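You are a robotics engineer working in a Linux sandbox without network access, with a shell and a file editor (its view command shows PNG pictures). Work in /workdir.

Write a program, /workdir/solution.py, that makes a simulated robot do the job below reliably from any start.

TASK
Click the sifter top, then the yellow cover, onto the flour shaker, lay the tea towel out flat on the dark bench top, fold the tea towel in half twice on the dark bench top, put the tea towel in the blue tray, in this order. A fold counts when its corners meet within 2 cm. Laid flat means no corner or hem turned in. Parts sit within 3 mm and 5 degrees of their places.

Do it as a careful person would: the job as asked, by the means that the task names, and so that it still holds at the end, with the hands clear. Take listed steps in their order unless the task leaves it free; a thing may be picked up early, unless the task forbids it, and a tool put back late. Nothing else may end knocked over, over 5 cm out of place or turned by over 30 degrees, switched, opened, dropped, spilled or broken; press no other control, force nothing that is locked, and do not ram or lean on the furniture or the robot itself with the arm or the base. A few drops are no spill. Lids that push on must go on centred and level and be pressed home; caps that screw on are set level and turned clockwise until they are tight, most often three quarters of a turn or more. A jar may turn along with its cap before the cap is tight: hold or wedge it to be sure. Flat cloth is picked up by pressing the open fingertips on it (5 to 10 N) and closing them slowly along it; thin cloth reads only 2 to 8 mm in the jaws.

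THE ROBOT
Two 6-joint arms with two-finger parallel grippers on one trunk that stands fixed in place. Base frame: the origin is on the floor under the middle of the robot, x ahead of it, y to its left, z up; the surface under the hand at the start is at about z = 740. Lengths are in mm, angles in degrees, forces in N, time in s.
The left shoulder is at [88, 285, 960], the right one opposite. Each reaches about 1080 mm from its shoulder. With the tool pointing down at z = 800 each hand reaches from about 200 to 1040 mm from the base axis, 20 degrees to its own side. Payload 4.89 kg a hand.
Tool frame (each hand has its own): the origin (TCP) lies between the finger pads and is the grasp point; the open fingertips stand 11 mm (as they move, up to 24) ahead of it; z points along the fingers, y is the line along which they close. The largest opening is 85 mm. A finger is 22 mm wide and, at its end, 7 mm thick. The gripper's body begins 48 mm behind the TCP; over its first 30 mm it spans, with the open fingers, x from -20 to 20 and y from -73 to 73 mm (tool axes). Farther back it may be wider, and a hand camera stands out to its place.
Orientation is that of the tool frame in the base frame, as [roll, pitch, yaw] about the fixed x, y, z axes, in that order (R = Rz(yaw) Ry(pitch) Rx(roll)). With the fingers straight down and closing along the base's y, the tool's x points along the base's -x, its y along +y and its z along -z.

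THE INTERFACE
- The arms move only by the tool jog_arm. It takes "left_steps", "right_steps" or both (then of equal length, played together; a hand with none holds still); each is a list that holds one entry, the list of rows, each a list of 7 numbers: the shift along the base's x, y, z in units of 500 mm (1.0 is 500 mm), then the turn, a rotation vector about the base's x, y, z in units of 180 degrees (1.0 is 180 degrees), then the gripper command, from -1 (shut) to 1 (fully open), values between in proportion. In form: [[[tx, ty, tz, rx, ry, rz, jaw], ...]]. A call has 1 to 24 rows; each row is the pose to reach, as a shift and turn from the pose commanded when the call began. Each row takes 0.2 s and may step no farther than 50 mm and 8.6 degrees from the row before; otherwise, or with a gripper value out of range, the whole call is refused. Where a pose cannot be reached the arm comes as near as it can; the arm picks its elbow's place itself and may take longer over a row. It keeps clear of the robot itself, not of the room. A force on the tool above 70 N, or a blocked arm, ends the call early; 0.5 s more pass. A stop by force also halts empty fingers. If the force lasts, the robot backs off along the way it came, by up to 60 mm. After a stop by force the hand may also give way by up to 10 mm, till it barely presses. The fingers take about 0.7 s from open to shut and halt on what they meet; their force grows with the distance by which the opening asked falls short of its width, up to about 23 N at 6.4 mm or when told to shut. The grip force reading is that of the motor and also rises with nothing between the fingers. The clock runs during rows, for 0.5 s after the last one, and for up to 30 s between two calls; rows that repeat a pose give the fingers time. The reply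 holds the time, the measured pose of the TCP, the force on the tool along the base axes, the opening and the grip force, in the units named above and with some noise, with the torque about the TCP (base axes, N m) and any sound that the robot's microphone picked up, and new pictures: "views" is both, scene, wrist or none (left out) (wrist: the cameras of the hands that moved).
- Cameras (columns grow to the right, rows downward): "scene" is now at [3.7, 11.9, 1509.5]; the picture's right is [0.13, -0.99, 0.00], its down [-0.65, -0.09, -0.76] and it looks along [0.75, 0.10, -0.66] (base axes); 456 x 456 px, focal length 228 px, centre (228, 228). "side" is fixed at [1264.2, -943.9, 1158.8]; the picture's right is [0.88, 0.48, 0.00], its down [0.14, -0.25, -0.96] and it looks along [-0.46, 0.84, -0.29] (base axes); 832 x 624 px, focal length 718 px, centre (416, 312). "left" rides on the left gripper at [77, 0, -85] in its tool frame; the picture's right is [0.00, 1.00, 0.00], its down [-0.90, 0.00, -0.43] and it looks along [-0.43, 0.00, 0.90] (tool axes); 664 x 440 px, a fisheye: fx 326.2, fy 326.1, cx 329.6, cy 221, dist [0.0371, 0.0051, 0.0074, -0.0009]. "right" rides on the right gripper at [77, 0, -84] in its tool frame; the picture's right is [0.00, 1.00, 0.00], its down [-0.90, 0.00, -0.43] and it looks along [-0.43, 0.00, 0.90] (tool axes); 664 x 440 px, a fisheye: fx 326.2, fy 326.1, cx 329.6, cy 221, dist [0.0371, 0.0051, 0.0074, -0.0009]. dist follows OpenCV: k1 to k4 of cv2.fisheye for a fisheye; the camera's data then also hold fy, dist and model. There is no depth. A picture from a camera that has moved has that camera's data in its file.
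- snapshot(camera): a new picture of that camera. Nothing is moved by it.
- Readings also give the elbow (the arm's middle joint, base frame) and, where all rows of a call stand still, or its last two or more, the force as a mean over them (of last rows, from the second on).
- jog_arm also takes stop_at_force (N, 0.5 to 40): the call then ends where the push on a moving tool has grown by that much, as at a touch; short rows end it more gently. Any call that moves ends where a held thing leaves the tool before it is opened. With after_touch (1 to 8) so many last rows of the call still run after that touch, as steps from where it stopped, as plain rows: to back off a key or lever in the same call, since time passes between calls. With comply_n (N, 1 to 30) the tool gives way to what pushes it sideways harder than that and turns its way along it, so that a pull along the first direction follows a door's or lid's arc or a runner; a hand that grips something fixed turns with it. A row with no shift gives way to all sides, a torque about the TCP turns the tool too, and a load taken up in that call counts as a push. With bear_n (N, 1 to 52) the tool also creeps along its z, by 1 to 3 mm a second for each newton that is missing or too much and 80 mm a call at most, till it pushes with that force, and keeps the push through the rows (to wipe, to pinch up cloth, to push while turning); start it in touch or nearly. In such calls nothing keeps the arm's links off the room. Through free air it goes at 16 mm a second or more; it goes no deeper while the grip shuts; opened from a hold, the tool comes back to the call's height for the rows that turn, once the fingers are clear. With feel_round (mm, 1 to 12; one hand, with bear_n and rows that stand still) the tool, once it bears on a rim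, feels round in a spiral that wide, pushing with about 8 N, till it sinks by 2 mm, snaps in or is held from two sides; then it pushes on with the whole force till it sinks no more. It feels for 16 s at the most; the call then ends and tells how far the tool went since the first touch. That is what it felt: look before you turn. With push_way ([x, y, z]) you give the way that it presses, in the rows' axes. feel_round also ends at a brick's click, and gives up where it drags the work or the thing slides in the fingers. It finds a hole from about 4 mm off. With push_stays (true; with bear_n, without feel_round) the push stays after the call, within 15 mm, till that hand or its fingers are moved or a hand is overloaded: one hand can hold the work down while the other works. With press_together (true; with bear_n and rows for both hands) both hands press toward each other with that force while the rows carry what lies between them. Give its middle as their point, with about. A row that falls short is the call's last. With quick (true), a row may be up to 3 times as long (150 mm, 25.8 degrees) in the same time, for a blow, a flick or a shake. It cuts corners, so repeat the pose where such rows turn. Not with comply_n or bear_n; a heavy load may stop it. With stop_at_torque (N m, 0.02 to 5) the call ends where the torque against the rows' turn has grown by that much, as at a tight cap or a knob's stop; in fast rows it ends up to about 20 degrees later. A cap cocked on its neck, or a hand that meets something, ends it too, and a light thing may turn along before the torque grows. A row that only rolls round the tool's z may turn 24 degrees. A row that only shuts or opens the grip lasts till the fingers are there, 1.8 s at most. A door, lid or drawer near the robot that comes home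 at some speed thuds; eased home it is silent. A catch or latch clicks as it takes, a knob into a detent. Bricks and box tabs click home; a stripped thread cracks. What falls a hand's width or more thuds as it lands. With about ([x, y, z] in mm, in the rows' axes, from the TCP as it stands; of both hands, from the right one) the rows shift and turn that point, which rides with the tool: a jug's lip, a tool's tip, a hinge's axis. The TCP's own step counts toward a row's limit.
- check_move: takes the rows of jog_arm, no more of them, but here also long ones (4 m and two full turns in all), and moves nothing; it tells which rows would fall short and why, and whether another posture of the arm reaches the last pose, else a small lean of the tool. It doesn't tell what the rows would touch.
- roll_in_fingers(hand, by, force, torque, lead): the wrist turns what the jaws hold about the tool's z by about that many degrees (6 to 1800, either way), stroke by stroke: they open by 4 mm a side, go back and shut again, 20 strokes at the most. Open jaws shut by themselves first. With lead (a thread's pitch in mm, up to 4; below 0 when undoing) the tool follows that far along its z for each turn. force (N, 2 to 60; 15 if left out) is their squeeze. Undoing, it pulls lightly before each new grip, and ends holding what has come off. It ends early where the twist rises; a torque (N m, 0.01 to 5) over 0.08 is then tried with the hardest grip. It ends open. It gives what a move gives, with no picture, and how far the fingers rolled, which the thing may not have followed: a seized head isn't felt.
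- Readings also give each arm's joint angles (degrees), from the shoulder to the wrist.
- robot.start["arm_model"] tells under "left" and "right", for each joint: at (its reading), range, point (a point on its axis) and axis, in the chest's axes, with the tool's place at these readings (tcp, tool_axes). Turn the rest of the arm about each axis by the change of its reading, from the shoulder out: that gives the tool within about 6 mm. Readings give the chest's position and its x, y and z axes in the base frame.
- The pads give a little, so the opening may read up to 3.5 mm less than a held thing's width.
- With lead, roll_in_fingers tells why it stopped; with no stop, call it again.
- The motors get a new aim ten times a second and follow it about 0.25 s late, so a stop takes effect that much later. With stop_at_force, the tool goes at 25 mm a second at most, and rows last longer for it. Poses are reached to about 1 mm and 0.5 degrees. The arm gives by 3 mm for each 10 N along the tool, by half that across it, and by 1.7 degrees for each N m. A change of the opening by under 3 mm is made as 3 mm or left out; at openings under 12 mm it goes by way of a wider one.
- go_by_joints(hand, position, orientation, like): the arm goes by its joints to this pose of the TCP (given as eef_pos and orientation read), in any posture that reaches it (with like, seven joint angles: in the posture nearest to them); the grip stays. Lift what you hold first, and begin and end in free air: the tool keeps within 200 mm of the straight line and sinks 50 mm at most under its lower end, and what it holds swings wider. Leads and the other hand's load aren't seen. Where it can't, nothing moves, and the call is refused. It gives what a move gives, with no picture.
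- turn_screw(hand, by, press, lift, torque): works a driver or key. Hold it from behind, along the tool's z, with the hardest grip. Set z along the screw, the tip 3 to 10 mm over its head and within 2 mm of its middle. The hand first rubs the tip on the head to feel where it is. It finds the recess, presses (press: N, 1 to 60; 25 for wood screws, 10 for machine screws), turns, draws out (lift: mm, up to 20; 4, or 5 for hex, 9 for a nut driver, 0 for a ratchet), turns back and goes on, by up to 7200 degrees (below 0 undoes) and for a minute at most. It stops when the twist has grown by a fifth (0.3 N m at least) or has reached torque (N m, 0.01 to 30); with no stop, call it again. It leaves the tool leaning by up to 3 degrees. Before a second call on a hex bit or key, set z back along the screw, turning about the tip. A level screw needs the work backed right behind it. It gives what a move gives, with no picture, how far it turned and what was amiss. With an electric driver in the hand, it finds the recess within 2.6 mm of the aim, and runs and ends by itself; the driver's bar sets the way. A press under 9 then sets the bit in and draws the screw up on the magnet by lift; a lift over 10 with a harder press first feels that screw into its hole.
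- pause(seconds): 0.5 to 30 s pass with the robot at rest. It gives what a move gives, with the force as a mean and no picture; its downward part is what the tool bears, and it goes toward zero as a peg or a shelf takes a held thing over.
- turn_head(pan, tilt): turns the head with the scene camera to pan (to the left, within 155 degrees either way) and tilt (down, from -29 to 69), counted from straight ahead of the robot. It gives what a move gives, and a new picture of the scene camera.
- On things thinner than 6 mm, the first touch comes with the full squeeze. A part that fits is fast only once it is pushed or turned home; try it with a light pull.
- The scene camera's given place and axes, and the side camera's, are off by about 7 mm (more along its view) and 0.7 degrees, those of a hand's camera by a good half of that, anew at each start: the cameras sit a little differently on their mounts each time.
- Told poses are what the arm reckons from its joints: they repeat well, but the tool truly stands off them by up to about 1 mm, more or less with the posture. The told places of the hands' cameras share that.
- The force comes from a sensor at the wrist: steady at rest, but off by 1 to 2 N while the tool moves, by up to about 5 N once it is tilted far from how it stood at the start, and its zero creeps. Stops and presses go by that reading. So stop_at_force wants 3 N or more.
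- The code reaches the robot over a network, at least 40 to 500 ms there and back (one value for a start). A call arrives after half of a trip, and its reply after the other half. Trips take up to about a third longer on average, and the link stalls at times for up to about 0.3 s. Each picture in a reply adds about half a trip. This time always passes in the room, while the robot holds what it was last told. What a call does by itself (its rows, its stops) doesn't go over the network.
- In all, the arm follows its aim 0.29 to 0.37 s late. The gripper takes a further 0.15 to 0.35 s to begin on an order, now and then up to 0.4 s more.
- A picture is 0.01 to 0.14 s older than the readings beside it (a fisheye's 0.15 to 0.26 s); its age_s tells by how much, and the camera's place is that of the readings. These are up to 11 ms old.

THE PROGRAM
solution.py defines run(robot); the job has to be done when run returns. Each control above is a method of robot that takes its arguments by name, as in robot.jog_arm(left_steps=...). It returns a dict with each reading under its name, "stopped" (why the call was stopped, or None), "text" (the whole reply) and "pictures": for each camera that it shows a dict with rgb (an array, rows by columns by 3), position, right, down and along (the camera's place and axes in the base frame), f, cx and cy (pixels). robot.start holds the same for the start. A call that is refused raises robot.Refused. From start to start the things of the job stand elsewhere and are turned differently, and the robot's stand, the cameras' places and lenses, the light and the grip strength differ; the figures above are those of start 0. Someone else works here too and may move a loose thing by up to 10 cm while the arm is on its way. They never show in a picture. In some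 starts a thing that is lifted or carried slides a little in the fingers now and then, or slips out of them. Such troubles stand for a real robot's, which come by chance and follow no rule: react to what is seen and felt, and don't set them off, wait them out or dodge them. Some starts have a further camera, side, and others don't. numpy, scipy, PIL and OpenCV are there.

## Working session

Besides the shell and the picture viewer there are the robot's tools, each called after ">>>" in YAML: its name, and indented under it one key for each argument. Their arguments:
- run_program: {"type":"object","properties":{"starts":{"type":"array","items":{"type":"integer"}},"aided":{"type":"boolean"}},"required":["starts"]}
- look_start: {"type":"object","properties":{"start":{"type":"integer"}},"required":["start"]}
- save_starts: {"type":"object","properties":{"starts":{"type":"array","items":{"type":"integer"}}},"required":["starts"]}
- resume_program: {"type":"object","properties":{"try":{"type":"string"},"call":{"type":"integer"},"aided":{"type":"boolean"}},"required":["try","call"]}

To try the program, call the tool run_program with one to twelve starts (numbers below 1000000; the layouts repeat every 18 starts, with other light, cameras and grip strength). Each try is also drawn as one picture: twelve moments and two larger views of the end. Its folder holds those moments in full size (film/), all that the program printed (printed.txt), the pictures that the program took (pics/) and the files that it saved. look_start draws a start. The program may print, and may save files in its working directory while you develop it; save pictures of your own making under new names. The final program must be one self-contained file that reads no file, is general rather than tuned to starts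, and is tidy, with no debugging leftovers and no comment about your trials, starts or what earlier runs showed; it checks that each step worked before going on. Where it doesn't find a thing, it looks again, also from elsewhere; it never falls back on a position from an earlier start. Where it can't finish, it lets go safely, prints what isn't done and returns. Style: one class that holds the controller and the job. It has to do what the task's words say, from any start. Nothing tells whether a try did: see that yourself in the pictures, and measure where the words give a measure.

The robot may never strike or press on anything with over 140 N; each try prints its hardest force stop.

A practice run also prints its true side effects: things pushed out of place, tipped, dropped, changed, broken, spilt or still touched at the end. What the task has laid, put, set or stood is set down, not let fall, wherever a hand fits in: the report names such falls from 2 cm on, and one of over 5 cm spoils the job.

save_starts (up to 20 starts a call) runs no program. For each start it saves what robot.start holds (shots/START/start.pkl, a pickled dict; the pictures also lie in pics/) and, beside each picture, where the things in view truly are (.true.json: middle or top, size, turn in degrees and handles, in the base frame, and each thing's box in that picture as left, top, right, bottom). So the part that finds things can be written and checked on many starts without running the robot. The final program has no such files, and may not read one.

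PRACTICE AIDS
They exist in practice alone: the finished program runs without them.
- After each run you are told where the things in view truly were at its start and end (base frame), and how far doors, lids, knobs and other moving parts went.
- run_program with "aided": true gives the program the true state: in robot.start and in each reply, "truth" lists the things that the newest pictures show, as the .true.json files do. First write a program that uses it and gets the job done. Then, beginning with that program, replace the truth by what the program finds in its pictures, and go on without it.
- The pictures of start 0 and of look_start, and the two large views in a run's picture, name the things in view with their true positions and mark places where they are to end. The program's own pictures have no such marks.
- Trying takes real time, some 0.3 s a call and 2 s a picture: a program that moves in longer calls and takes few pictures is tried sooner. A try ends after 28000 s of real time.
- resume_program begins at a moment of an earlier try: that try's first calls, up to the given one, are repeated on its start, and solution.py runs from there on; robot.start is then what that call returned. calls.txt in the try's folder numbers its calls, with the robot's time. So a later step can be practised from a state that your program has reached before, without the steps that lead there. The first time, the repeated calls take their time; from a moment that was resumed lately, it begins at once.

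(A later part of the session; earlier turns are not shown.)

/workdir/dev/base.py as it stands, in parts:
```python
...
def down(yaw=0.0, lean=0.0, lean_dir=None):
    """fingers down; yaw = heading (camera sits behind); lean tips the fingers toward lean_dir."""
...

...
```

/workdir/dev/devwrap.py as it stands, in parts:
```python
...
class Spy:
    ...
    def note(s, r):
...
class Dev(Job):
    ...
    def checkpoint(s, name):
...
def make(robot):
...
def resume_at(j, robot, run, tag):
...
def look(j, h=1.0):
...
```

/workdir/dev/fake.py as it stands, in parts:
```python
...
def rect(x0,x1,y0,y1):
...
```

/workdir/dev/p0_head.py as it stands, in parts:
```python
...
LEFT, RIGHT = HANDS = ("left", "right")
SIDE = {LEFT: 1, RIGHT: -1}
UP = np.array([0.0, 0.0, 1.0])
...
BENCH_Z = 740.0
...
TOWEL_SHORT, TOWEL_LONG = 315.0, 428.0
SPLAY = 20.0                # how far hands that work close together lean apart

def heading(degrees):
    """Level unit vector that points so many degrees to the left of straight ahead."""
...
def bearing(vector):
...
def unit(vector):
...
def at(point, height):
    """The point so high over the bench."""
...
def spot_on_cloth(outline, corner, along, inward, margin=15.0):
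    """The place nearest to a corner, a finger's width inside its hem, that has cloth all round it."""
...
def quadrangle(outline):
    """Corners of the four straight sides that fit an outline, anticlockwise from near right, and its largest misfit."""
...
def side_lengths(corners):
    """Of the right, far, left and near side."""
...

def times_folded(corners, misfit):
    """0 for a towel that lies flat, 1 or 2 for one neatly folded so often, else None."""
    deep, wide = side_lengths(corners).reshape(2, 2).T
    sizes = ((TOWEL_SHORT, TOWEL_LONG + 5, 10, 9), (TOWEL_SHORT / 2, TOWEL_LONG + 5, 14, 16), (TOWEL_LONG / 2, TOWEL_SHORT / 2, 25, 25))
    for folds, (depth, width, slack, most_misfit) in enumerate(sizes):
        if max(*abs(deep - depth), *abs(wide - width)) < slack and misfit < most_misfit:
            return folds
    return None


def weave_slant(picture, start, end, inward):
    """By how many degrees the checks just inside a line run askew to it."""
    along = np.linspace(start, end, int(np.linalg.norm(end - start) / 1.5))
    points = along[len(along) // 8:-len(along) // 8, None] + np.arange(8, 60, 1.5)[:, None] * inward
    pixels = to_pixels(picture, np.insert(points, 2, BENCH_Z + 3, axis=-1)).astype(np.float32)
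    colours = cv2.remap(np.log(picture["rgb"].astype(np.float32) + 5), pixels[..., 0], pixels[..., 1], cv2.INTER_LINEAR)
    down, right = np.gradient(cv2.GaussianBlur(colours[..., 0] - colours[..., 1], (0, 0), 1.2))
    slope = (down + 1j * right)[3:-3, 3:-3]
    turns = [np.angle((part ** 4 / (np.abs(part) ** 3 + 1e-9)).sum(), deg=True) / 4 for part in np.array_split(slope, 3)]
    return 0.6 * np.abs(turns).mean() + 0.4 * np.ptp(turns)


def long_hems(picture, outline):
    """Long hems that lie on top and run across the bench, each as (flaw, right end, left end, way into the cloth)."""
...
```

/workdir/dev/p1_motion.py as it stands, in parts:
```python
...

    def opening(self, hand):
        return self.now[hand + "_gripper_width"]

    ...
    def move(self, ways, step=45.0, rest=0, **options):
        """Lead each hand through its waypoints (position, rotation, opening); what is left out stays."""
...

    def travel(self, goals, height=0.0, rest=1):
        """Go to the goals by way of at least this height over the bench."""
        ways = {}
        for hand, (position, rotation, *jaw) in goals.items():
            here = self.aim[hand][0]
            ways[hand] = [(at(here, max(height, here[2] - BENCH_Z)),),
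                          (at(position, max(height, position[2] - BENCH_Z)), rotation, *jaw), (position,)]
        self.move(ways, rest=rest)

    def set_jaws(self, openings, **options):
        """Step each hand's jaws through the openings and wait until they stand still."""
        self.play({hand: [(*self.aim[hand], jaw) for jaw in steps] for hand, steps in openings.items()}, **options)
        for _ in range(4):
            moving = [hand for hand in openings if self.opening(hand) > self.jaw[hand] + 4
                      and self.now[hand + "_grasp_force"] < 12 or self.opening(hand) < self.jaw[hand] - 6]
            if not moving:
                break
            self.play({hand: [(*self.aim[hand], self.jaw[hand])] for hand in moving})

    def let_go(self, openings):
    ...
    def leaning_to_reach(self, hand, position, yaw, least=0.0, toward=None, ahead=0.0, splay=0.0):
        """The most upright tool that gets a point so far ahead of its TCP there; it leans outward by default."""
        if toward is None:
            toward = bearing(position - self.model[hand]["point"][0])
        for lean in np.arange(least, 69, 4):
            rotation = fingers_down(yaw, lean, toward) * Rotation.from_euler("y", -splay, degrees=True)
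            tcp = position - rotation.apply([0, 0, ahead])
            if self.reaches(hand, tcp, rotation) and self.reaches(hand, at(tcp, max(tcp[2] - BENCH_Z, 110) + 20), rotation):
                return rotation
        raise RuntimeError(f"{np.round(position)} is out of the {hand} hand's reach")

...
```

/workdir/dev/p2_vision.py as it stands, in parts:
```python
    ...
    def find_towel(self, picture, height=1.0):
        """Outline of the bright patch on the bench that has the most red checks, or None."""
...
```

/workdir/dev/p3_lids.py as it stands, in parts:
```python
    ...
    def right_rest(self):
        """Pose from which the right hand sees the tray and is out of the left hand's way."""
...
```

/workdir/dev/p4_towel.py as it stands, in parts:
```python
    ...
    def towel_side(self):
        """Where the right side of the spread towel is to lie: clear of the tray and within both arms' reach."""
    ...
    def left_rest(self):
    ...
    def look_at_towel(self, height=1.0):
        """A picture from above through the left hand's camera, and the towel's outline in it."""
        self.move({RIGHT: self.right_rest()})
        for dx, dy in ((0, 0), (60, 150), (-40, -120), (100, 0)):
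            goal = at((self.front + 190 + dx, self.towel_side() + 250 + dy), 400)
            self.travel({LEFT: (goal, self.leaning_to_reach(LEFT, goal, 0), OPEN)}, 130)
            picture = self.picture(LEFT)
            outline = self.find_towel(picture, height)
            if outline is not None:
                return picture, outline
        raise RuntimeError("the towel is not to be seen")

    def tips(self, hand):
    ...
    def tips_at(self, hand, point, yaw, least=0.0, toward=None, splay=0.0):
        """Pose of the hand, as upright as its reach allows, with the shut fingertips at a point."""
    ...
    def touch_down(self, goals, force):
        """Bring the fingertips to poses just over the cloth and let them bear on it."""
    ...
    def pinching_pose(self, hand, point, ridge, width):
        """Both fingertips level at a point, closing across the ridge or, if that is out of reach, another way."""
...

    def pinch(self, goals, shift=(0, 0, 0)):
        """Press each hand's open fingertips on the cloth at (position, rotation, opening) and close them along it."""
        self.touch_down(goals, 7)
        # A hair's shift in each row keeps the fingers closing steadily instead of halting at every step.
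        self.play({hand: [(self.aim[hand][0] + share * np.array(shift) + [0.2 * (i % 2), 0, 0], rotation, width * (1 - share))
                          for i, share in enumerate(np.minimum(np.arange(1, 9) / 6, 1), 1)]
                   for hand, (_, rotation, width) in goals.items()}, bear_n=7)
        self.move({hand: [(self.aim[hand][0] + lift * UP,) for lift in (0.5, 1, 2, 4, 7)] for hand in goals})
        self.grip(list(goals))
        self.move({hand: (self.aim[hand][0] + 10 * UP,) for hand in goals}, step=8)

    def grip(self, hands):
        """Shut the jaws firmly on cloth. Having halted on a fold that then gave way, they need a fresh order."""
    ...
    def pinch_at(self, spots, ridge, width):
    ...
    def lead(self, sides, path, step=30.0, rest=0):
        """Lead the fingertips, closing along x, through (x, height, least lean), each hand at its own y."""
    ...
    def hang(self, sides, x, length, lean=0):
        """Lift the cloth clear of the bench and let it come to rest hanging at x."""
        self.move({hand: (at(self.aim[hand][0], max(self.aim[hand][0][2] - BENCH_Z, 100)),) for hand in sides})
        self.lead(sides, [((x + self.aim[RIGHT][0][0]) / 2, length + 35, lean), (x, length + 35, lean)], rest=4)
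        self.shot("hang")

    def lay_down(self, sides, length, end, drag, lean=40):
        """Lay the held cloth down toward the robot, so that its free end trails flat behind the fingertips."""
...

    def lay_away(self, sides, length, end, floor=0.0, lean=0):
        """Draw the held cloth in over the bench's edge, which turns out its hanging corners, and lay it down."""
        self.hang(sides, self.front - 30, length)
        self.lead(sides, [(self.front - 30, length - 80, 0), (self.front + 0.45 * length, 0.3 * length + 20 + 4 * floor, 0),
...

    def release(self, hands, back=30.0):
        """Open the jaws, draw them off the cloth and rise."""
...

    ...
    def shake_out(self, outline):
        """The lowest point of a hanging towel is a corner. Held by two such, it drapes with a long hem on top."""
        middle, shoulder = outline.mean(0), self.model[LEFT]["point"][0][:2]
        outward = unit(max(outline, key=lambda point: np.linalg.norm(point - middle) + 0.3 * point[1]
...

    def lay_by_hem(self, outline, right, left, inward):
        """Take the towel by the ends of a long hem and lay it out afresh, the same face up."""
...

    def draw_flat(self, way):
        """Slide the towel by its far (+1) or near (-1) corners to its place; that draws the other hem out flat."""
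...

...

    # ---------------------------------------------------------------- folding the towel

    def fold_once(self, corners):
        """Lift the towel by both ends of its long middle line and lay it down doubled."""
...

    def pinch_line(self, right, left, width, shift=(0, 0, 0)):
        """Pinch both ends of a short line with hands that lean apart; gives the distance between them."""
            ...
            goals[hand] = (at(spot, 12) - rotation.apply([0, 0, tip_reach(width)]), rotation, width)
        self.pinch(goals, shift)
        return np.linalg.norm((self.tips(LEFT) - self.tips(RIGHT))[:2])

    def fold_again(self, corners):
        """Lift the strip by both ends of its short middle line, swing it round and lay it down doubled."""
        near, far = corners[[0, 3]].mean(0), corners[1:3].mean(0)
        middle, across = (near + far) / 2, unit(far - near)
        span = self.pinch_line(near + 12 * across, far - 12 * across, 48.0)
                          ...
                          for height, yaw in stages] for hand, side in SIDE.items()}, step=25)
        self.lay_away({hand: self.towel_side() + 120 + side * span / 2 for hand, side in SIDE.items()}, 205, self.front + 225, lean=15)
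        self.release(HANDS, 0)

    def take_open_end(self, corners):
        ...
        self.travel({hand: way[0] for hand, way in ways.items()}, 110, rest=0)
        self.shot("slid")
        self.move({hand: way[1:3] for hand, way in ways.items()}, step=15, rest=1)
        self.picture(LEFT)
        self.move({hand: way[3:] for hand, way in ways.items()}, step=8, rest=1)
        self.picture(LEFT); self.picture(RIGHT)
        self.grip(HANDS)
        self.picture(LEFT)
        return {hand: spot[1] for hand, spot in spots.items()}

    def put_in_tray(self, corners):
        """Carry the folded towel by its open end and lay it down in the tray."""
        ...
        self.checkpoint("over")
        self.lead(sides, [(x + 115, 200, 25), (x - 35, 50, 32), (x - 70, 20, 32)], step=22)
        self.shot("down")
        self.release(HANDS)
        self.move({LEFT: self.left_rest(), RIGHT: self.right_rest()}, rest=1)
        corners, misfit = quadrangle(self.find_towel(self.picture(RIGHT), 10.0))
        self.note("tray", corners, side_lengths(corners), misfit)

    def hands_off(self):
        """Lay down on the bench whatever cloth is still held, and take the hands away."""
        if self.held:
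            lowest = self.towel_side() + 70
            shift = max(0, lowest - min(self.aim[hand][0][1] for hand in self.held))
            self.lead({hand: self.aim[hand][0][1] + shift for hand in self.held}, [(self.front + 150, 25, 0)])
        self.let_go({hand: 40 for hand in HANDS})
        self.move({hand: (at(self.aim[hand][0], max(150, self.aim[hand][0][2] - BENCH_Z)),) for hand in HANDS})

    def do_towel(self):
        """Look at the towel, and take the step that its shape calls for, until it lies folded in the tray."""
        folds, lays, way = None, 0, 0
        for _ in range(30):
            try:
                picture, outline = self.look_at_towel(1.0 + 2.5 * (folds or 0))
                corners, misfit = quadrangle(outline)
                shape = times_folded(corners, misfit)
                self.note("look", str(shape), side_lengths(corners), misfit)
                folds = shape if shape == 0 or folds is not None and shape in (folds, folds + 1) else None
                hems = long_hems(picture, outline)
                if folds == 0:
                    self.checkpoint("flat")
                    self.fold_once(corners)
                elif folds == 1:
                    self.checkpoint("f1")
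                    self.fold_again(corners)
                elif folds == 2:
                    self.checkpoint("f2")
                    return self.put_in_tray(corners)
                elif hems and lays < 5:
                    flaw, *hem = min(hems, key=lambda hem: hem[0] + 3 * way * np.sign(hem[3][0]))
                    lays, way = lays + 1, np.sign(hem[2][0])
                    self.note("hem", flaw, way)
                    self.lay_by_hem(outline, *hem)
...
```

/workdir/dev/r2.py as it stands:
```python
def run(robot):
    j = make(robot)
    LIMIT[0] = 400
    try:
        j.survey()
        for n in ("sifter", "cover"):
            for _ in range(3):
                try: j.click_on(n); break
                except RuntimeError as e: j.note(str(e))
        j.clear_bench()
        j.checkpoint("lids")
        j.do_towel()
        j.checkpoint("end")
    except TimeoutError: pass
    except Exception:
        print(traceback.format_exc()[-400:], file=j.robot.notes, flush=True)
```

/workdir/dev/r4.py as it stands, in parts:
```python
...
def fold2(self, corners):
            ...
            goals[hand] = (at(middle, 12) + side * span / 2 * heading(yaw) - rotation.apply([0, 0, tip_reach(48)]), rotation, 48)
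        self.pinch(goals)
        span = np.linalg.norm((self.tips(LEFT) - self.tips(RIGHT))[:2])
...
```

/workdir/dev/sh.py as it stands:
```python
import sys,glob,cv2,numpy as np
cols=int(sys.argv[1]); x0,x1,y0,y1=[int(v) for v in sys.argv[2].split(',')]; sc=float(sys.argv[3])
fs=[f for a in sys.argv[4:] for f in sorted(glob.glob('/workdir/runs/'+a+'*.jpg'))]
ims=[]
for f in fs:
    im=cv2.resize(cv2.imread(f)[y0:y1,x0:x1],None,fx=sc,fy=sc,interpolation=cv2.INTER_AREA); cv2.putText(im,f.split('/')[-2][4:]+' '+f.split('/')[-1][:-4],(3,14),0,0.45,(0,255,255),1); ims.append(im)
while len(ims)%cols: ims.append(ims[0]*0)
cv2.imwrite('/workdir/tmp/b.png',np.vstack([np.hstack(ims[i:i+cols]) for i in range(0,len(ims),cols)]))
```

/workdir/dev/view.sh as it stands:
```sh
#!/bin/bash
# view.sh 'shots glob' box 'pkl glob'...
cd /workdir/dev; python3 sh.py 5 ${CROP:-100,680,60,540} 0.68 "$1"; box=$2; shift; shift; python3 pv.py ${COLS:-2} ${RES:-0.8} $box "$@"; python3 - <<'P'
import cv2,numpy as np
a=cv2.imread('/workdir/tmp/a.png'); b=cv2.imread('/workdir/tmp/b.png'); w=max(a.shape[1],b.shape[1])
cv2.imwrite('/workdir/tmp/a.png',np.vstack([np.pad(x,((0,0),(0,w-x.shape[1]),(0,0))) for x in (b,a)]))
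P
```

View /workdir/tmp/a.png

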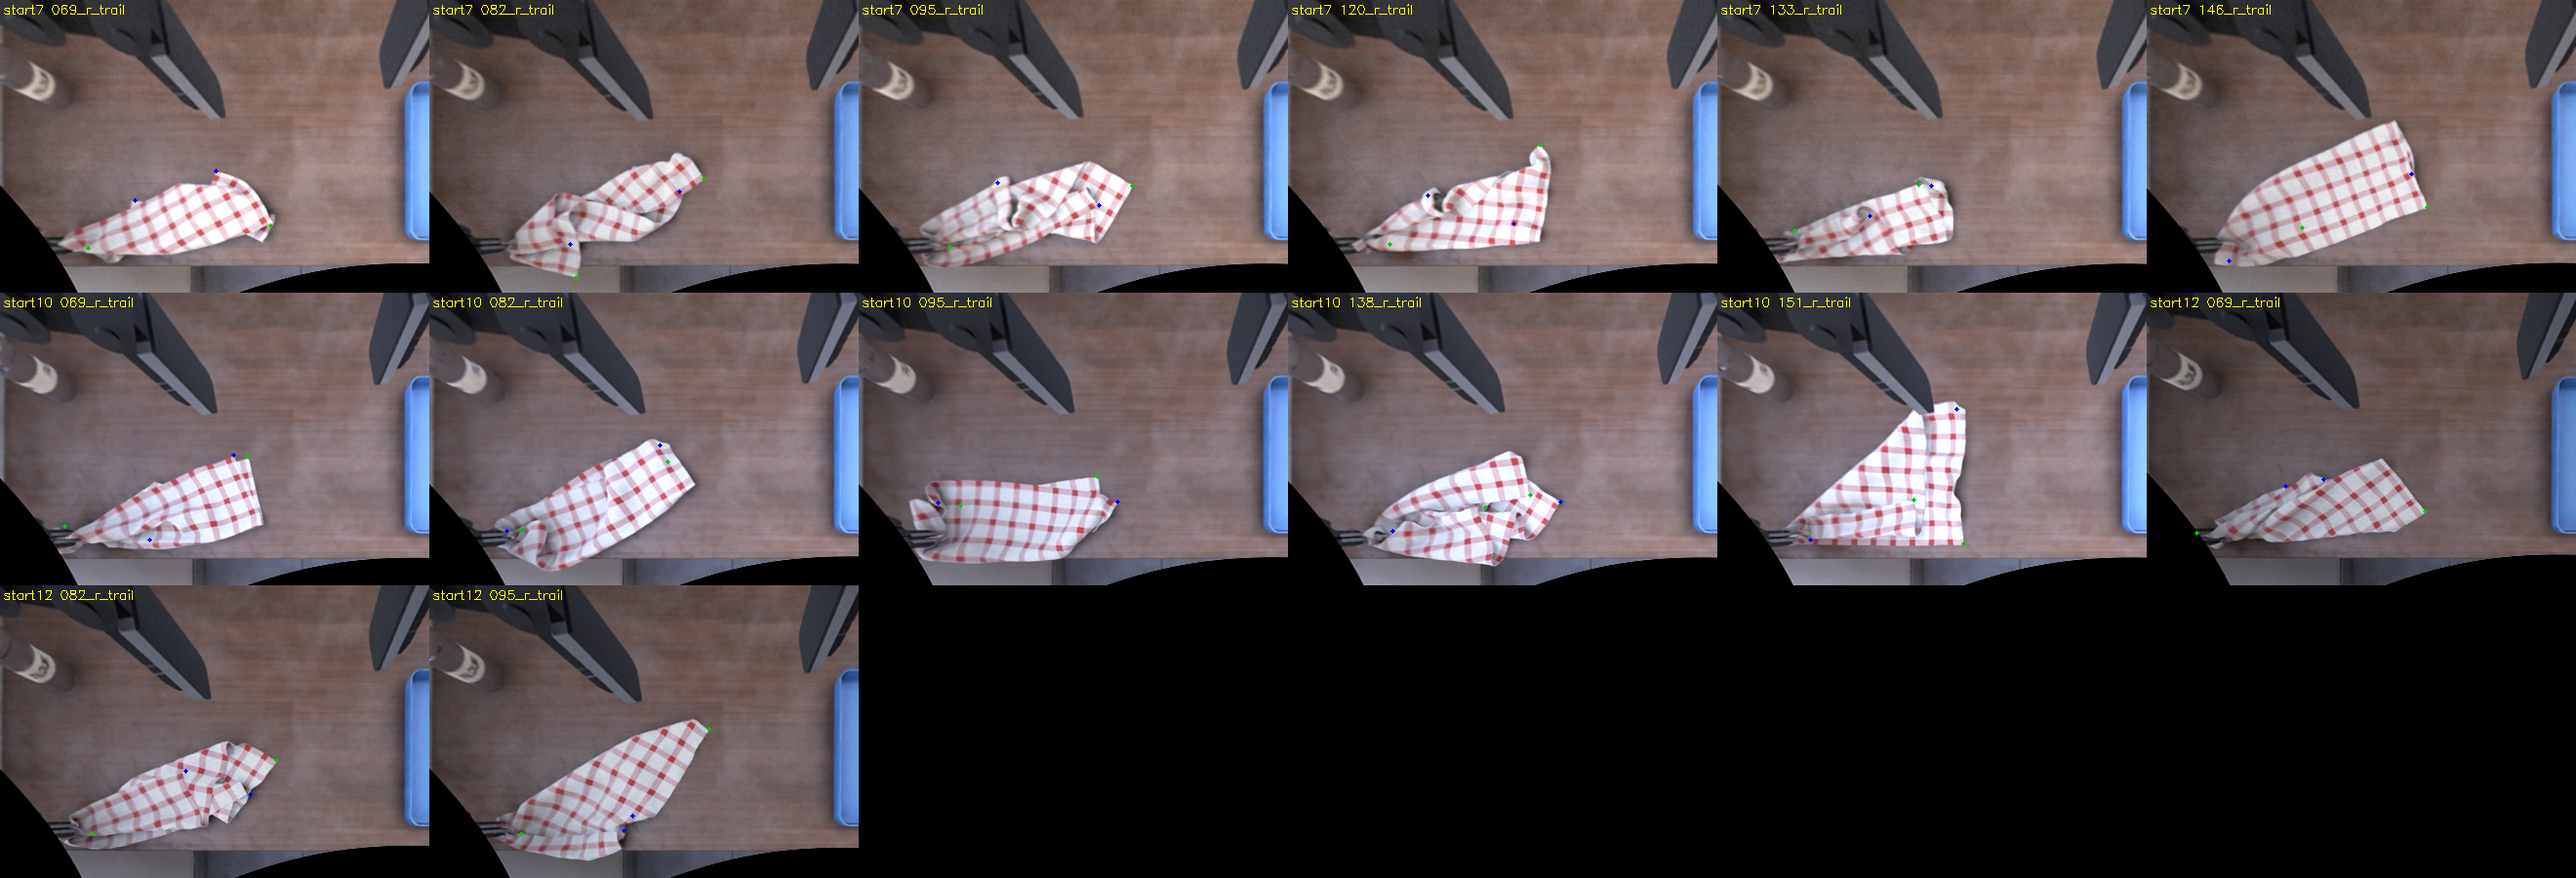

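```bash
cd /workdir/dev; cp p4_towel.py old/p4_036.py 2>/dev/null || (mkdir -p old; cp p4_towel.py old/p4_036.py); python3 - <<'P'
s=open('p1_motion.py').read()
a=s.index('    def travel('); b=s.index('    def set_jaws')
s=s[:a]+'''    def travel(self, goals, height=0.0, rest=1):
        """Go to the goals by way of at least this height over the bench; if an arm falls short, on an inner way."""
        for inward in (0, 60):
            ways = {}
            for hand, (position, rotation, *jaw) in goals.items():
                here = self.aim[hand][0]
                ways[hand] = [(at(here + inward * unit(self.shoulder(hand) - here), max(height, here[2] - BENCH_Z)),),
                              (at(position, max(height, position[2] - BENCH_Z)), rotation, *jaw), (position,)]
            self.move(ways, rest=rest)
            if all(np.linalg.norm(self.aim[hand][0] - goal[0]) < 10 for hand, goal in goals.items()):
                return
        raise RuntimeError("an arm fell short of its goal")

'''+s[b:]
s=s.replace('''    def opening(self, hand):''','''    def shoulder(self, hand):
        return np.add(self.model[hand]["point"][0], self.robot.start["chest position"])

    def opening(self, hand):''')
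s=s.replace('bearing(position - self.model[hand]["point"][0])','bearing(position - self.shoulder(hand))')
open('p1_motion.py','w').write(s)

s=open('p0_head.py').read()
a=s.index('def times_folded'); b=s.index('def weave_slant')
s=s[:a]+'''def times_folded(corners, misfit):
    """0 for a towel that lies flat, 1 or 2 for one neatly folded so often, else None."""
    deep, wide = side_lengths(corners).reshape(2, 2).T
    for folds, (depth, width, most_misfit) in enumerate(NEAT_SHAPES):
        if depth[0] < min(deep) and max(deep) < depth[1] and width[0] < min(wide) and max(wide) < width[1] \\
                and misfit < most_misfit:
            return folds
    return None


def flawed_far_only(outline, corners):
    """Whether the towel lies spread with its near corners out, so that only its far hem can be amiss."""
    deep, wide = side_lengths(corners).reshape(2, 2).T
    gaps = np.linalg.norm(corners[:, None] - outline, axis=2).min(1)
    return (min(deep) > TOWEL_SHORT - 45 and max(abs(wide - TOWEL_LONG)) < 30 and max(gaps[[0, 3]]) < 9
            and (max(gaps[1:3]) > 9 or min(deep) < TOWEL_SHORT - 10))


'''+s[b:]
s=s.replace('''SPLAY = 20.0 ''','''# Outline of the towel, flat and folded once and twice: bounds of its depth and width, largest misfit of a quadrangle.
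NEAT_SHAPES = (((305, 325), (423, 445), 9), ((147, 166), (420, 448), 14), ((202, 228), (146, 170), 14))
SPLAY = 20.0 ''')
open('p0_head.py','w').write(s)

s=open('p4_towel.py').read()
s=s.replace('self.model[LEFT]["point"][0][:2]','self.shoulder(LEFT)[:2]')
a=s.index('    def lay_away'); b=s.index('    def release')
s=s[:a]+'''    def lay_away(self, sides, length, end, lean, back=0.0):
        """Draw the held cloth in over the bench's edge, which turns out its hanging corners, and lay it down."""
        self.hang(sides, self.front - 30, length)
        last = [(end + back, 42, lean)] if back else [(end - 30, 40, 0.7 * lean)]
        self.lead(sides, [(self.front - 30, length - 80, 0), (self.front + 0.45 * length, 0.3 * length + 20, 0),
                          *last, (end, 12, lean)], step=25)
        self.shot("away")

'''+s[b:]
a=s.index('    def lay_by_hem'); b=s.index('    def draw_flat')
s=s[:a]+'''    def stretch(self, slack):
        """Draw the hands apart by so much, or until the cloth between them is taut; gives their distance."""
        self.move({hand: (self.aim[hand][0] + 25 * UP,) for hand in HANDS})
        along = unit((self.tips(LEFT) - self.tips(RIGHT)) * [1, 1, 0])
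        taut = slack > 8 and not self.move({hand: (self.aim[hand][0] + side * slack / 2 * along,)
                                            for hand, side in SIDE.items()}, step=2, stop_at_force=3.5)
        if taut:
            self.move({hand: (self.aim[hand][0] - 3 * side * along,) for hand, side in SIDE.items()})
        self.note("stretch", slack, str(taut), np.linalg.norm((self.tips(LEFT) - self.tips(RIGHT))[:2]))
        return np.linalg.norm((self.tips(LEFT) - self.tips(RIGHT))[:2]) + (max(slack, -5) if slack <= 8 else 0)

    def lay_by_hem(self, outline, right, left, inward):
        """Take the towel by the ends of a long hem and lay it out afresh, the same face up."""
        along = unit(left - right)
        spots = {RIGHT: spot_on_cloth(outline, right, along, inward), LEFT: spot_on_cloth(outline, left, -along, inward)}
        self.pinch_at(spots, along, 44.0)
        span = self.stretch(TOWEL_LONG - 6 - np.linalg.norm(left - right))
        sides = {hand: self.towel_side() + (TOWEL_LONG + side * span) / 2 for hand, side in SIDE.items()}
        if inward[0] > 0:
            self.lay_down(sides, 285, self.front + 25, 70, lean=25)
            self.release(HANDS, 20)
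        else:
            self.lay_away(sides, 285, self.front + 365, lean=28, back=15)
            self.release(HANDS, -10)
            self.draw_flat()

'''+s[b:]
a=s.index('    def draw_flat'); b=s.index('    # ---------------------------------------------------------------- folding the towel')
s=s[:a]+'''    def draw_flat(self):
        """Slide the towel by its near corners toward the bench's edge; that draws its far hem out flat."""
        _, outline = self.look_at_towel()
        right, *_, left = quadrangle(outline)[0]
        self.note("laid", np.linalg.norm(left - right))
        if abs(np.linalg.norm(left - right) - TOWEL_LONG) > 25:
            return
        corners = {RIGHT: right, LEFT: left}
        spots = {hand: spot_on_cloth(outline, corners[hand], np.array([0, -side]), np.array([1, 0]), 22)
                 for hand, side in SIDE.items()}
        self.touch_down({hand: (*self.tips_at(hand, at(spots[hand], 8), -90 * side), 0) for hand, side in SIDE.items()}, 6)
        self.move({hand: (self.aim[hand][0] + [self.front + 20 - corners[hand][0], 2 * side, 0],)
                   for hand, side in SIDE.items()}, step=12)
        self.move({hand: (self.aim[hand][0] + 60 * UP,) for hand in HANDS})

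    def turn_round(self, corners):
        """Twirl the spread towel half round under two fingertips and lay it out by what was its near hem."""
        start, roomy = corners.mean(0), np.array([self.front + 200, self.tray[:, 1].max() + 280])
        ways = {hand: [(*self.tips_at(hand, at(start + (roomy - start) * min(1, turn / 30), 6) + 115 * side * heading(180 - turn),
                                      90 - turn), 0) for turn in range(0, 204, 7)] for hand, side in SIDE.items()}
        self.touch_down({hand: way[0] for hand, way in ways.items()}, 5)
        self.move({hand: [(position + (self.aim[hand][0] - way[0][0]) * UP, *rest) for position, *rest in way[1:]]
                   for hand, way in ways.items()}, bear_n=5)
        self.move({hand: (self.aim[hand][0] + 60 * UP,) for hand in HANDS})
        _, outline = self.look_at_towel()
        _, right, left, _ = quadrangle(outline)[0]
        self.note("turned", np.linalg.norm(left - right))
        self.lay_by_hem(outline, right, left, heading(bearing(left - right) + 90)[:2])

'''+s[b:]
s=s.replace("def pinch(self, goals, shift=(0, 0, 0)):","def pinch(self, goals):").replace(" + share * np.array(shift) + [0.2"," + [0.2")
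s=s.replace("def pinch_line(self, right, left, width, shift=(0, 0, 0)):","def pinch_line(self, right, left, width):").replace("self.pinch(goals, shift)","self.pinch(goals)")
s=s.replace("near, far = corners[[0, 3]].mean(0), corners[1:3].mean(0)\n","# The half that ends underneath takes the longer way round the bend, so it gets a little more.\n        near, far = corners[[0, 3]].mean(0) + [0, 3], corners[1:3].mean(0) + [0, 3]\n")
s=s.replace('''        self.picture(LEFT)
        self.move({hand: way[3:]''','''        self.move({hand: way[3:]''').replace('''        self.picture(LEFT); self.picture(RIGHT)
        self.grip(HANDS)
        self.picture(LEFT)
''','''        self.grip(HANDS)
''').replace('''        self.shot("slid")\n''','')
a=s.index('        self.shot("hang")\n        self.checkpoint("over")')
s=s[:a]+'''        self.lead(sides, [(x + 115, 200, 25), (x - 35, 50, 32), (x - 70, 20, 32)], step=22)
        self.release(HANDS)
        self.move({LEFT: self.left_rest(), RIGHT: self.right_rest()}, rest=1)
        outline = self.find_towel(self.picture(RIGHT), 10.0)
        if outline is None or any(cv2.pointPolygonTest(np.float32(self.tray), point, True) < -5 for point in outline):
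            raise RuntimeError("the towel is not inside the tray")
        corners, misfit = quadrangle(outline)
        self.note("tray", side_lengths(corners), misfit)
        return times_folded(corners, misfit) == 2

    def fetch_back(self, outline):
        """Bring a towel that lies in or on the tray back to the bench."""
        inner = max(outline[::5], key=lambda point: point[1] - abs(point[0] - self.tray[:, 0].mean()))
        spot = np.clip(outline.mean(0) + 0.5 * (inner - outline.mean(0)), self.tray.min(0) + 70, self.tray.max(0) - 70)
        self.move({LEFT: self.left_rest()})
        self.pinch({RIGHT: self.pinching_pose(RIGHT, at(spot, 14), heading(90), 50.0)})
        self.put_down()

    def put_down(self):
        """Lift whatever cloth the hands hold over the middle of the bench and lower it there in a heap."""
        shift = max(0, self.towel_side() + 130 - min(self.tips(hand)[1] for hand in self.held))
        self.move({hand: (at(self.aim[hand][0], max(self.aim[hand][0][2] - BENCH_Z, 200)),) for hand in self.held})
        self.lead({hand: self.tips(hand)[1] for hand in self.held}, [(self.front + 150, 430, 0)])
        self.lead({hand: self.tips(hand)[1] + shift for hand in self.held}, [(self.front + 200, 430, 0), (self.front + 230, 30, 0)])
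        self.release(list(self.held), 0)

    def hands_off(self):
        """Get rid of any cloth gently and take the hands away."""
        if any(self.tips(hand)[2] > BENCH_Z + 70 or self.tips(hand)[0] < self.front + 10 for hand in self.held):
            idle = {hand: self.left_rest() if hand == LEFT else self.right_rest() for hand in HANDS if hand not in self.held}
            if idle:
                self.travel(idle, 150)
            self.put_down()
        self.let_go({hand: max(40, self.jaw[hand]) for hand in HANDS})
        self.move({hand: (at(self.aim[hand][0], max(150, self.aim[hand][0][2] - BENCH_Z)),) for hand in HANDS})

    def do_towel(self):
        """Look at the towel and take the step that its shape calls for, until it lies folded in the tray."""
        folds, lays, way = None, 0, 1
        for _ in range(40):
            try:
                picture, outline = self.look_at_towel(1.0 + 2.5 * (0 if folds is None else folds + 1))
                corners, misfit = quadrangle(outline)
                shape = times_folded(corners, misfit)
                self.note("look", str(shape), side_lengths(corners), misfit)
                folds = shape if shape == 0 or folds is not None and shape in (folds, folds + 1) else None
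                hems = long_hems(picture, outline)
                if folds == 0:
                    self.checkpoint("flat")
                    lays = 0
                    self.fold_once(corners)
                elif folds == 1:
                    self.checkpoint("f1")
                    self.fold_again(corners)
                elif folds == 2:
                    self.checkpoint("f2")
                    if self.put_in_tray(corners):
                        return True
                elif outline[:, 1].mean() < self.tray[:, 1].max():
                    self.fetch_back(outline)
                elif lays < 6 and flawed_far_only(outline, corners):
                    lays, way = lays + 1, 0
                    self.turn_round(corners)
                elif lays < 6 and hems:
                    flaw, *hem = min(hems, key=lambda hem: hem[0] + 3 * way * np.sign(hem[3][0]))
                    lays, way = lays + 1, 1 if hem[2][0] > 0 else 0.5
                    self.note("hem", flaw, np.sign(hem[2][0]))
                    self.lay_by_hem(outline, *hem)
                else:
                    lays, way = 0, 1
                    self.shake_out(outline)
            except RuntimeError as trouble:
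                self.note(str(trouble))
                self.hands_off()
        return False

'''
s=s.replace("lays, way = lays + 1, 1 if hem[2][0] > 0 else 0.5","lays, way = lays + 1, 1 if hem[2][0] > 0 or min(side_lengths(corners)) > 280 else -1")
s=s.replace("lays, way = lays + 1, 0\n","lays, way = lays + 1, 1\n")
s=s.replace("self.front + 225, lean=15)","self.front + 225, 15)")
open('p4_towel.py','w').write(s)
P
sed -i 's/LIMIT\[0\] = 400/LIMIT[0] = 520/' r2.py
cat > r7.py <<'P'
def run(robot):
    j = make(robot); VERBOSE[0] = True
    try:
        resume_at(j, robot, "017_start7", "184")
        c = look(j)
        j.turn_round(c)
        c = look(j)
    except Exception:
        print(traceback.format_exc()[-400:], file=j.robot.notes, flush=True)
P
./mk.sh p0_head.py p1_motion.py p2_vision.py p3_lids.py p4_towel.py devwrap.py r7.py; cat fake.py | head -70
```

```text
ok
"""Kinematic dry run: checks reach and row limits of the towel routines."""
import sys; sys.path.insert(0,'/workdir/dev')
from off import *
class Fake:
    def __init__(s,j): s.j=j; s.start=j.robot.start; s.n=0
    def jog_arm(s,**kw):
        now=dict(s.j.now,stopped=None,text='')
        for h in HANDS:
            if h+'_steps' in kw:
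                rows=np.array(kw[h+'_steps'][0]); p,r=s.j.aim[h]
                d=np.diff(np.vstack([np.zeros(7),rows]),axis=0)
                assert np.linalg.norm(d[:,:3],axis=1).max()*500<50
                for row in rows[::2].tolist()+[rows[-1].tolist()]:
                    P=p+np.array(row[:3])*500; R=Rotation.from_rotvec(np.array(row[3:6])*np.pi)*r
                    if not s.j.reaches(h,P,R):
                        import traceback; print('  short',h,P.round(),[x.name for x in traceback.extract_stack()[1:-3]])
                now[h+'_eef_pos']=P; now[h+'_orientation']=R.as_euler('xyz',degrees=True); now[h+'_gripper_width']=max(2.5,(rows[-1,6]+1)*42.5); now[h+'_grasp_force']=30
        return now
def fake(path):
    j=load(path); j.robot=Fake(j); j.note=lambda *a:None; j.shot=lambda *a:None; return j
def rect(x0,x1,y0,y1):
    c=np.array([[x0,y0],[x1,y0],[x1,y1],[x0,y1]],float); return c,np.linspace(c,np.roll(c,-1,0),200).transpose(1,0,2).reshape(-1,2)
if __name__=='__main__':
  for run in ('013_start0','013_start2'):
    j=fake(f'/workdir/runs/{run}/cp_lids.pkl'); y=j.towel_side(); print(run,y)
    j.picture=lambda h:None; j.find_tray=lambda p:True
    j.move({RIGHT:j.right_rest()})
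    c,o=rect(650,940,y,y+425); j.find_towel=lambda p,h=0: rect(577,840,y,y+425)[1]; j.lay_by_hem(o,c[0],c[3],np.array([1.,0]))
    c,o=rect(597,915,y,y+425); j.find_towel=lambda p,h=0: rect(677,1000,y,y+425)[1]; j.look_at_towel(); j.lay_by_hem(o,c[1],c[2],np.array([-1.,0]))
    j.look_at_towel();j.fold_once(rect(597,915,y,y+425)[0]); j.look_at_towel(); j.fold_again(rect(640,800,y,y+425)[0]); j.look_at_towel(); j.put_in_tray(rect(620,832,y+45,y+205)[0])
    j.find_towel=lambda p,h=0: rect(690,750,y+130,y+600)[1]; j.look_at_towel()
    j.shake_out(rect(780,900,y+100,y+300)[1]); j.look_at_towel()
    c=np.array([[615,y+10],[875,y+215],[615,y+540]],float); o=np.linspace(c,np.roll(c,-1,0),200).transpose(1,0,2).reshape(-1,2)
    j.lay_by_hem(o,c[1],c[2],unit(c[0]-c[1])); j.held={LEFT:0.6}; j.hands_off()
```

```bash
cd /workdir/dev; python3 - <<'P'
s=open('p4_towel.py').read()
s=s.replace("folds, lays, way = None, 0, 1\n","folds, lays = None, []\n")
s=s.replace("                    lays = 0\n","                    lays = []\n")
a=s.index("                elif lays < 6 and flawed_far_only"); b=s.index("                    self.shake_out(outline)\n            except")
s=s[:a]+'''                elif len(lays) < 6 and flawed_far_only(outline, corners):
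                    lays.append(FAR)
                    self.turn_round(corners)
                elif len(lays) < 6 and hems:
                    liked = NEAR if lays[-1:] == [FAR] and not is_spread(corners) else FAR
                    flaw, *hem = min(hems, key=lambda hem: hem[0] - 3 * liked * np.sign(hem[3][0]))
                    lays.append(np.sign(hem[2][0]))
                    self.note("hem", flaw, lays[-1])
                    self.lay_by_hem(outline, *hem)
                else:
                    lays = []
'''+s[b:]
open('p4_towel.py','w').write(s)
s=open('p0_head.py').read()
a=s.index('def flawed_far_only'); b=s.index('def weave_slant')
s=s[:a]+'''def is_spread(corners):
    deep, wide = side_lengths(corners).reshape(2, 2).T
    return min(deep) > TOWEL_SHORT - 45 and max(abs(wide - TOWEL_LONG)) < 35


def flawed_far_only(outline, corners):
    """Whether the towel lies spread with its near corners out, but with a far corner or the far hem turned in."""
    gaps = np.linalg.norm(corners[:, None] - outline, axis=2).min(1)
    return is_spread(corners) and max(gaps[[0, 3]]) < 9 and (max(gaps[1:3]) > 9 or min(side_lengths(corners)) < TOWEL_SHORT - 10)


'''+s[b:]
s=s.replace("UP = np","NEAR, FAR = 1, -1           # the towel's long hems, by the way along x that leads from them into the cloth\nUP = np")
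open('p0_head.py','w').write(s)
s=open('fake.py').read()
s=s.replace("    j.look_at_towel();j.fold_once","    j.find_towel=lambda p,h=0: rect(600,915,y,y+400)[1]; j.turn_round(rect(597,915,y,y+425)[0])\n    j.look_at_towel();j.fold_once")
s=s.replace("j.look_at_towel(); j.put_in_tray(rect(620,832,y+45,y+205)[0])","j.look_at_towel(); ty=j.tray[:,1].mean(); j.find_towel=lambda p,h=0: rect(670,890,ty-80,ty+80)[1]; print(j.put_in_tray(rect(620,832,y+45,y+205)[0])); j.fetch_back(j.find_towel(0))")
open('fake.py','w').write(s)
P
./mk.sh p0_head.py p1_motion.py p2_vision.py p3_lids.py p4_towel.py devwrap.py r7.py; python3 fake.py
```

```text
ok
013_start0 -70.0
True
013_start2 -0.08497923242452998
True
```

>>> resume_program:
  try: "017_start7"
  call: 184
  aided: true

```text
start 7: the program ran to its end; ended at 559 s after 39 calls; force stops 0; side effects: none; picture: runs/037_start7/film.png
truly, at the start (base frame, mm): flour shaker middle [920.0, 410.0, 784.0], turned 164.0 degrees; sifter top middle [774.0, 506.0, 751.0], turned 6.0 degrees; shaker cover middle [672.0, 404.0, 747.0], turned -39.0 degrees; tea towel middle [890.0, 154.0, 762.0], its own corners [[881.0, 279.0, 743.0], [835.0, 191.0, 741.0], [973.0, 38.0, 759.0], [909.0, 105.0, 749.0]], 20% lying open; dark bench top top [885.0, 100.0, 740.0], turned -90.0 degrees; linen tray top [780.0, -245.0, 744.0], turned -90.0 degrees
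truly, at the end (base frame, mm): flour shaker middle [925.0, 575.0, 784.0], turned 165.0 degrees; sifter top middle [925.0, 575.0, 831.0], turned 7.0 degrees; shaker cover middle [925.0, 575.0, 841.0], turned -38.0 degrees; tea towel middle [755.0, 124.0, 741.0], its own corners [[596.0, -95.0, 742.0], [862.0, -49.0, 741.0], [910.0, 339.0, 741.0], [599.0, 341.0, 741.0]], 98% lying open; dark bench top top [885.0, 100.0, 740.0], turned -90.0 degrees; linen tray top [780.0, -245.0, 744.0], turned -90.0 degrees; blue tray middle [780.0, -245.0, 755.0], turned -90.0 degrees
```

```bash
cd /workdir/dev; cat ../runs/037_start7/notes.txt; grep stretch ../runs/037_start7/log.txt | cut -c1-300; COLS=4 RES=1.1 ./view.sh '037_start7/s' 545,1005,-130,420 '037_start7/*look*'
```

```text
look #3 t461 None [315,433,315,437] 35 [3,12,2,35] | open 0.99 top 12 sides [268 394 299 417]
turned #12 t488 363 
pinch #17 t508 [28,31] [24,31] 
stretch #20 t514 59 False 387 
   hang [[524, -94, 807], [544, -36, 1055], [544, 350, 1054], [541, 332, 789]]
   away [[708, -96, 741], [940, -36, 752], [940, 351, 752], [691, 338, 741]]
laid #31 t540 436 | open 0.87 top 31 sides [247 389 273 434]
look #39 t558 None [313,436,315,437] 40 [1,40,4,2] | open 0.98 top 13 sides [269 390 311 436]
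19 t=510.5 turn_round>lay_by_hem>stretch {} | l [930.2, 304.3, 802.4] F[0.8, -0.4, -0.3] w2.4 g30.5 | r [861.8, -15.2, 803.3] F[0.0, 0.3, -0.3] w2.8 g31.0 
20 t=514.4 turn_round>lay_by_hem>stretch {'stop_at_force': 3.5} | l [936.4, 332.7, 802.7] F[-0.3, -1.3, -0.2] w2.4 g31.2 | r [856.1, -44.3, 804.0] F[0.3, 0.5, -0.3] w2.8 g30.7 
```

View /workdir/tmp/a.png

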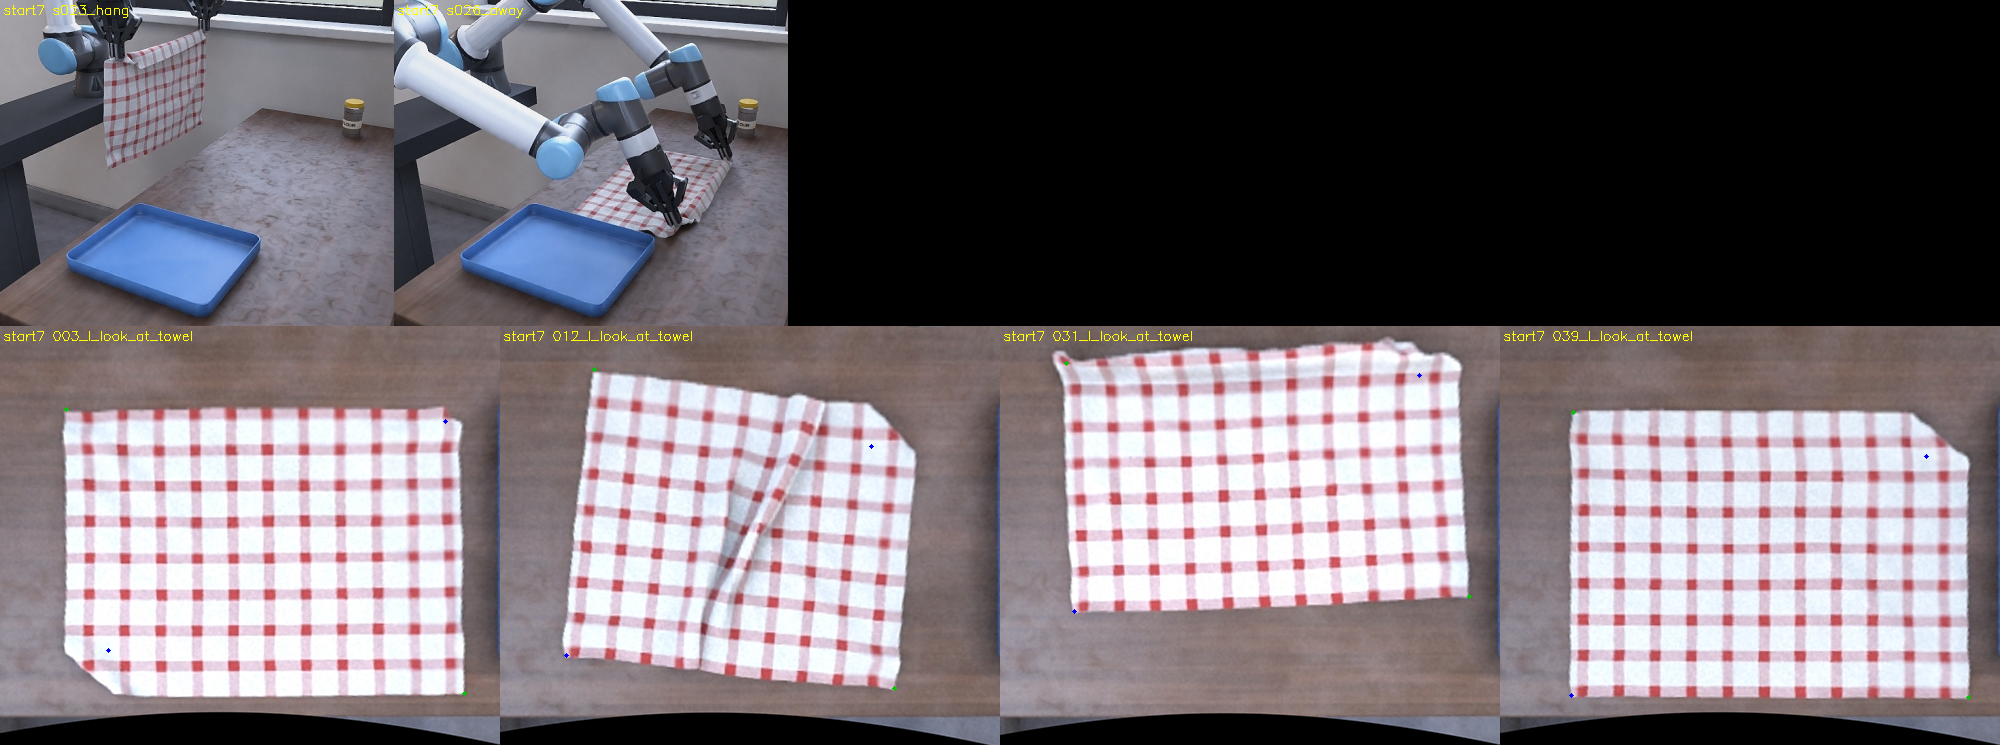

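```bash
cd /workdir/dev; grep -h "press_home>press" ../runs/017_start*/log.txt | sed -E 's/.*\| l \[([0-9.]+), ([0-9.-]+), ([0-9.]+)\] F\[[^,]*, [^,]*, ([0-9.-]+)\].*g[0-9.]+ (.*)/\3 \4 \5/' | cut -c1-90 | tr '\n' ';'; echo; grep -h -i "heard\|stopped\|left the" ../runs/01[4-7]_start*/log.txt | sed -E 's/.*\[.(heard|stopped)/\1/' | sed -E 's/[0-9.]+/N/g' | cut -c1-170 | sort | uniq -c | sort -rn | head -20
```

```text
866.7 28.4 ;874.7 28.9 ;866.2 26.7 ;874.6 27.8 ;864.9 26.9 ;871.0 26.7 ;865.8 26.7 ;872.0 26.7 ;866.2 27.4 ;873.3 25.6 ;864.8 26.4 ;870.8 27.9 ;866.0 27.5 ;872.1 28.5 ;866.9 28.0 ;871.8 27.8 ;866.2 27.9 ;871.2 29.1 ;865.4 26.6 ;871.5 25.9 ;867.6 27.8 ;872.4 27.7 ;865.5 26.5 ;871.9 27.9 ;
     87 stopped in row N (left hand): the force on the tool changed by as much as was asked; the commanded pose now lies on the row's line, as far along as the tool got"]
     29 heard: snap']
     11 stopped in row N (left hand): the held thing left the tool; the commanded pose is now the measured one']
      9 heard: snap', "stopped in row N (left hand): the force on the tool changed by as much as was asked; the commanded pose now lies on the row's line, as far along as the too
      1 heard: thud', 'stopped in row N (left hand): the held thing left the tool; the commanded pose is now the measured one']
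```

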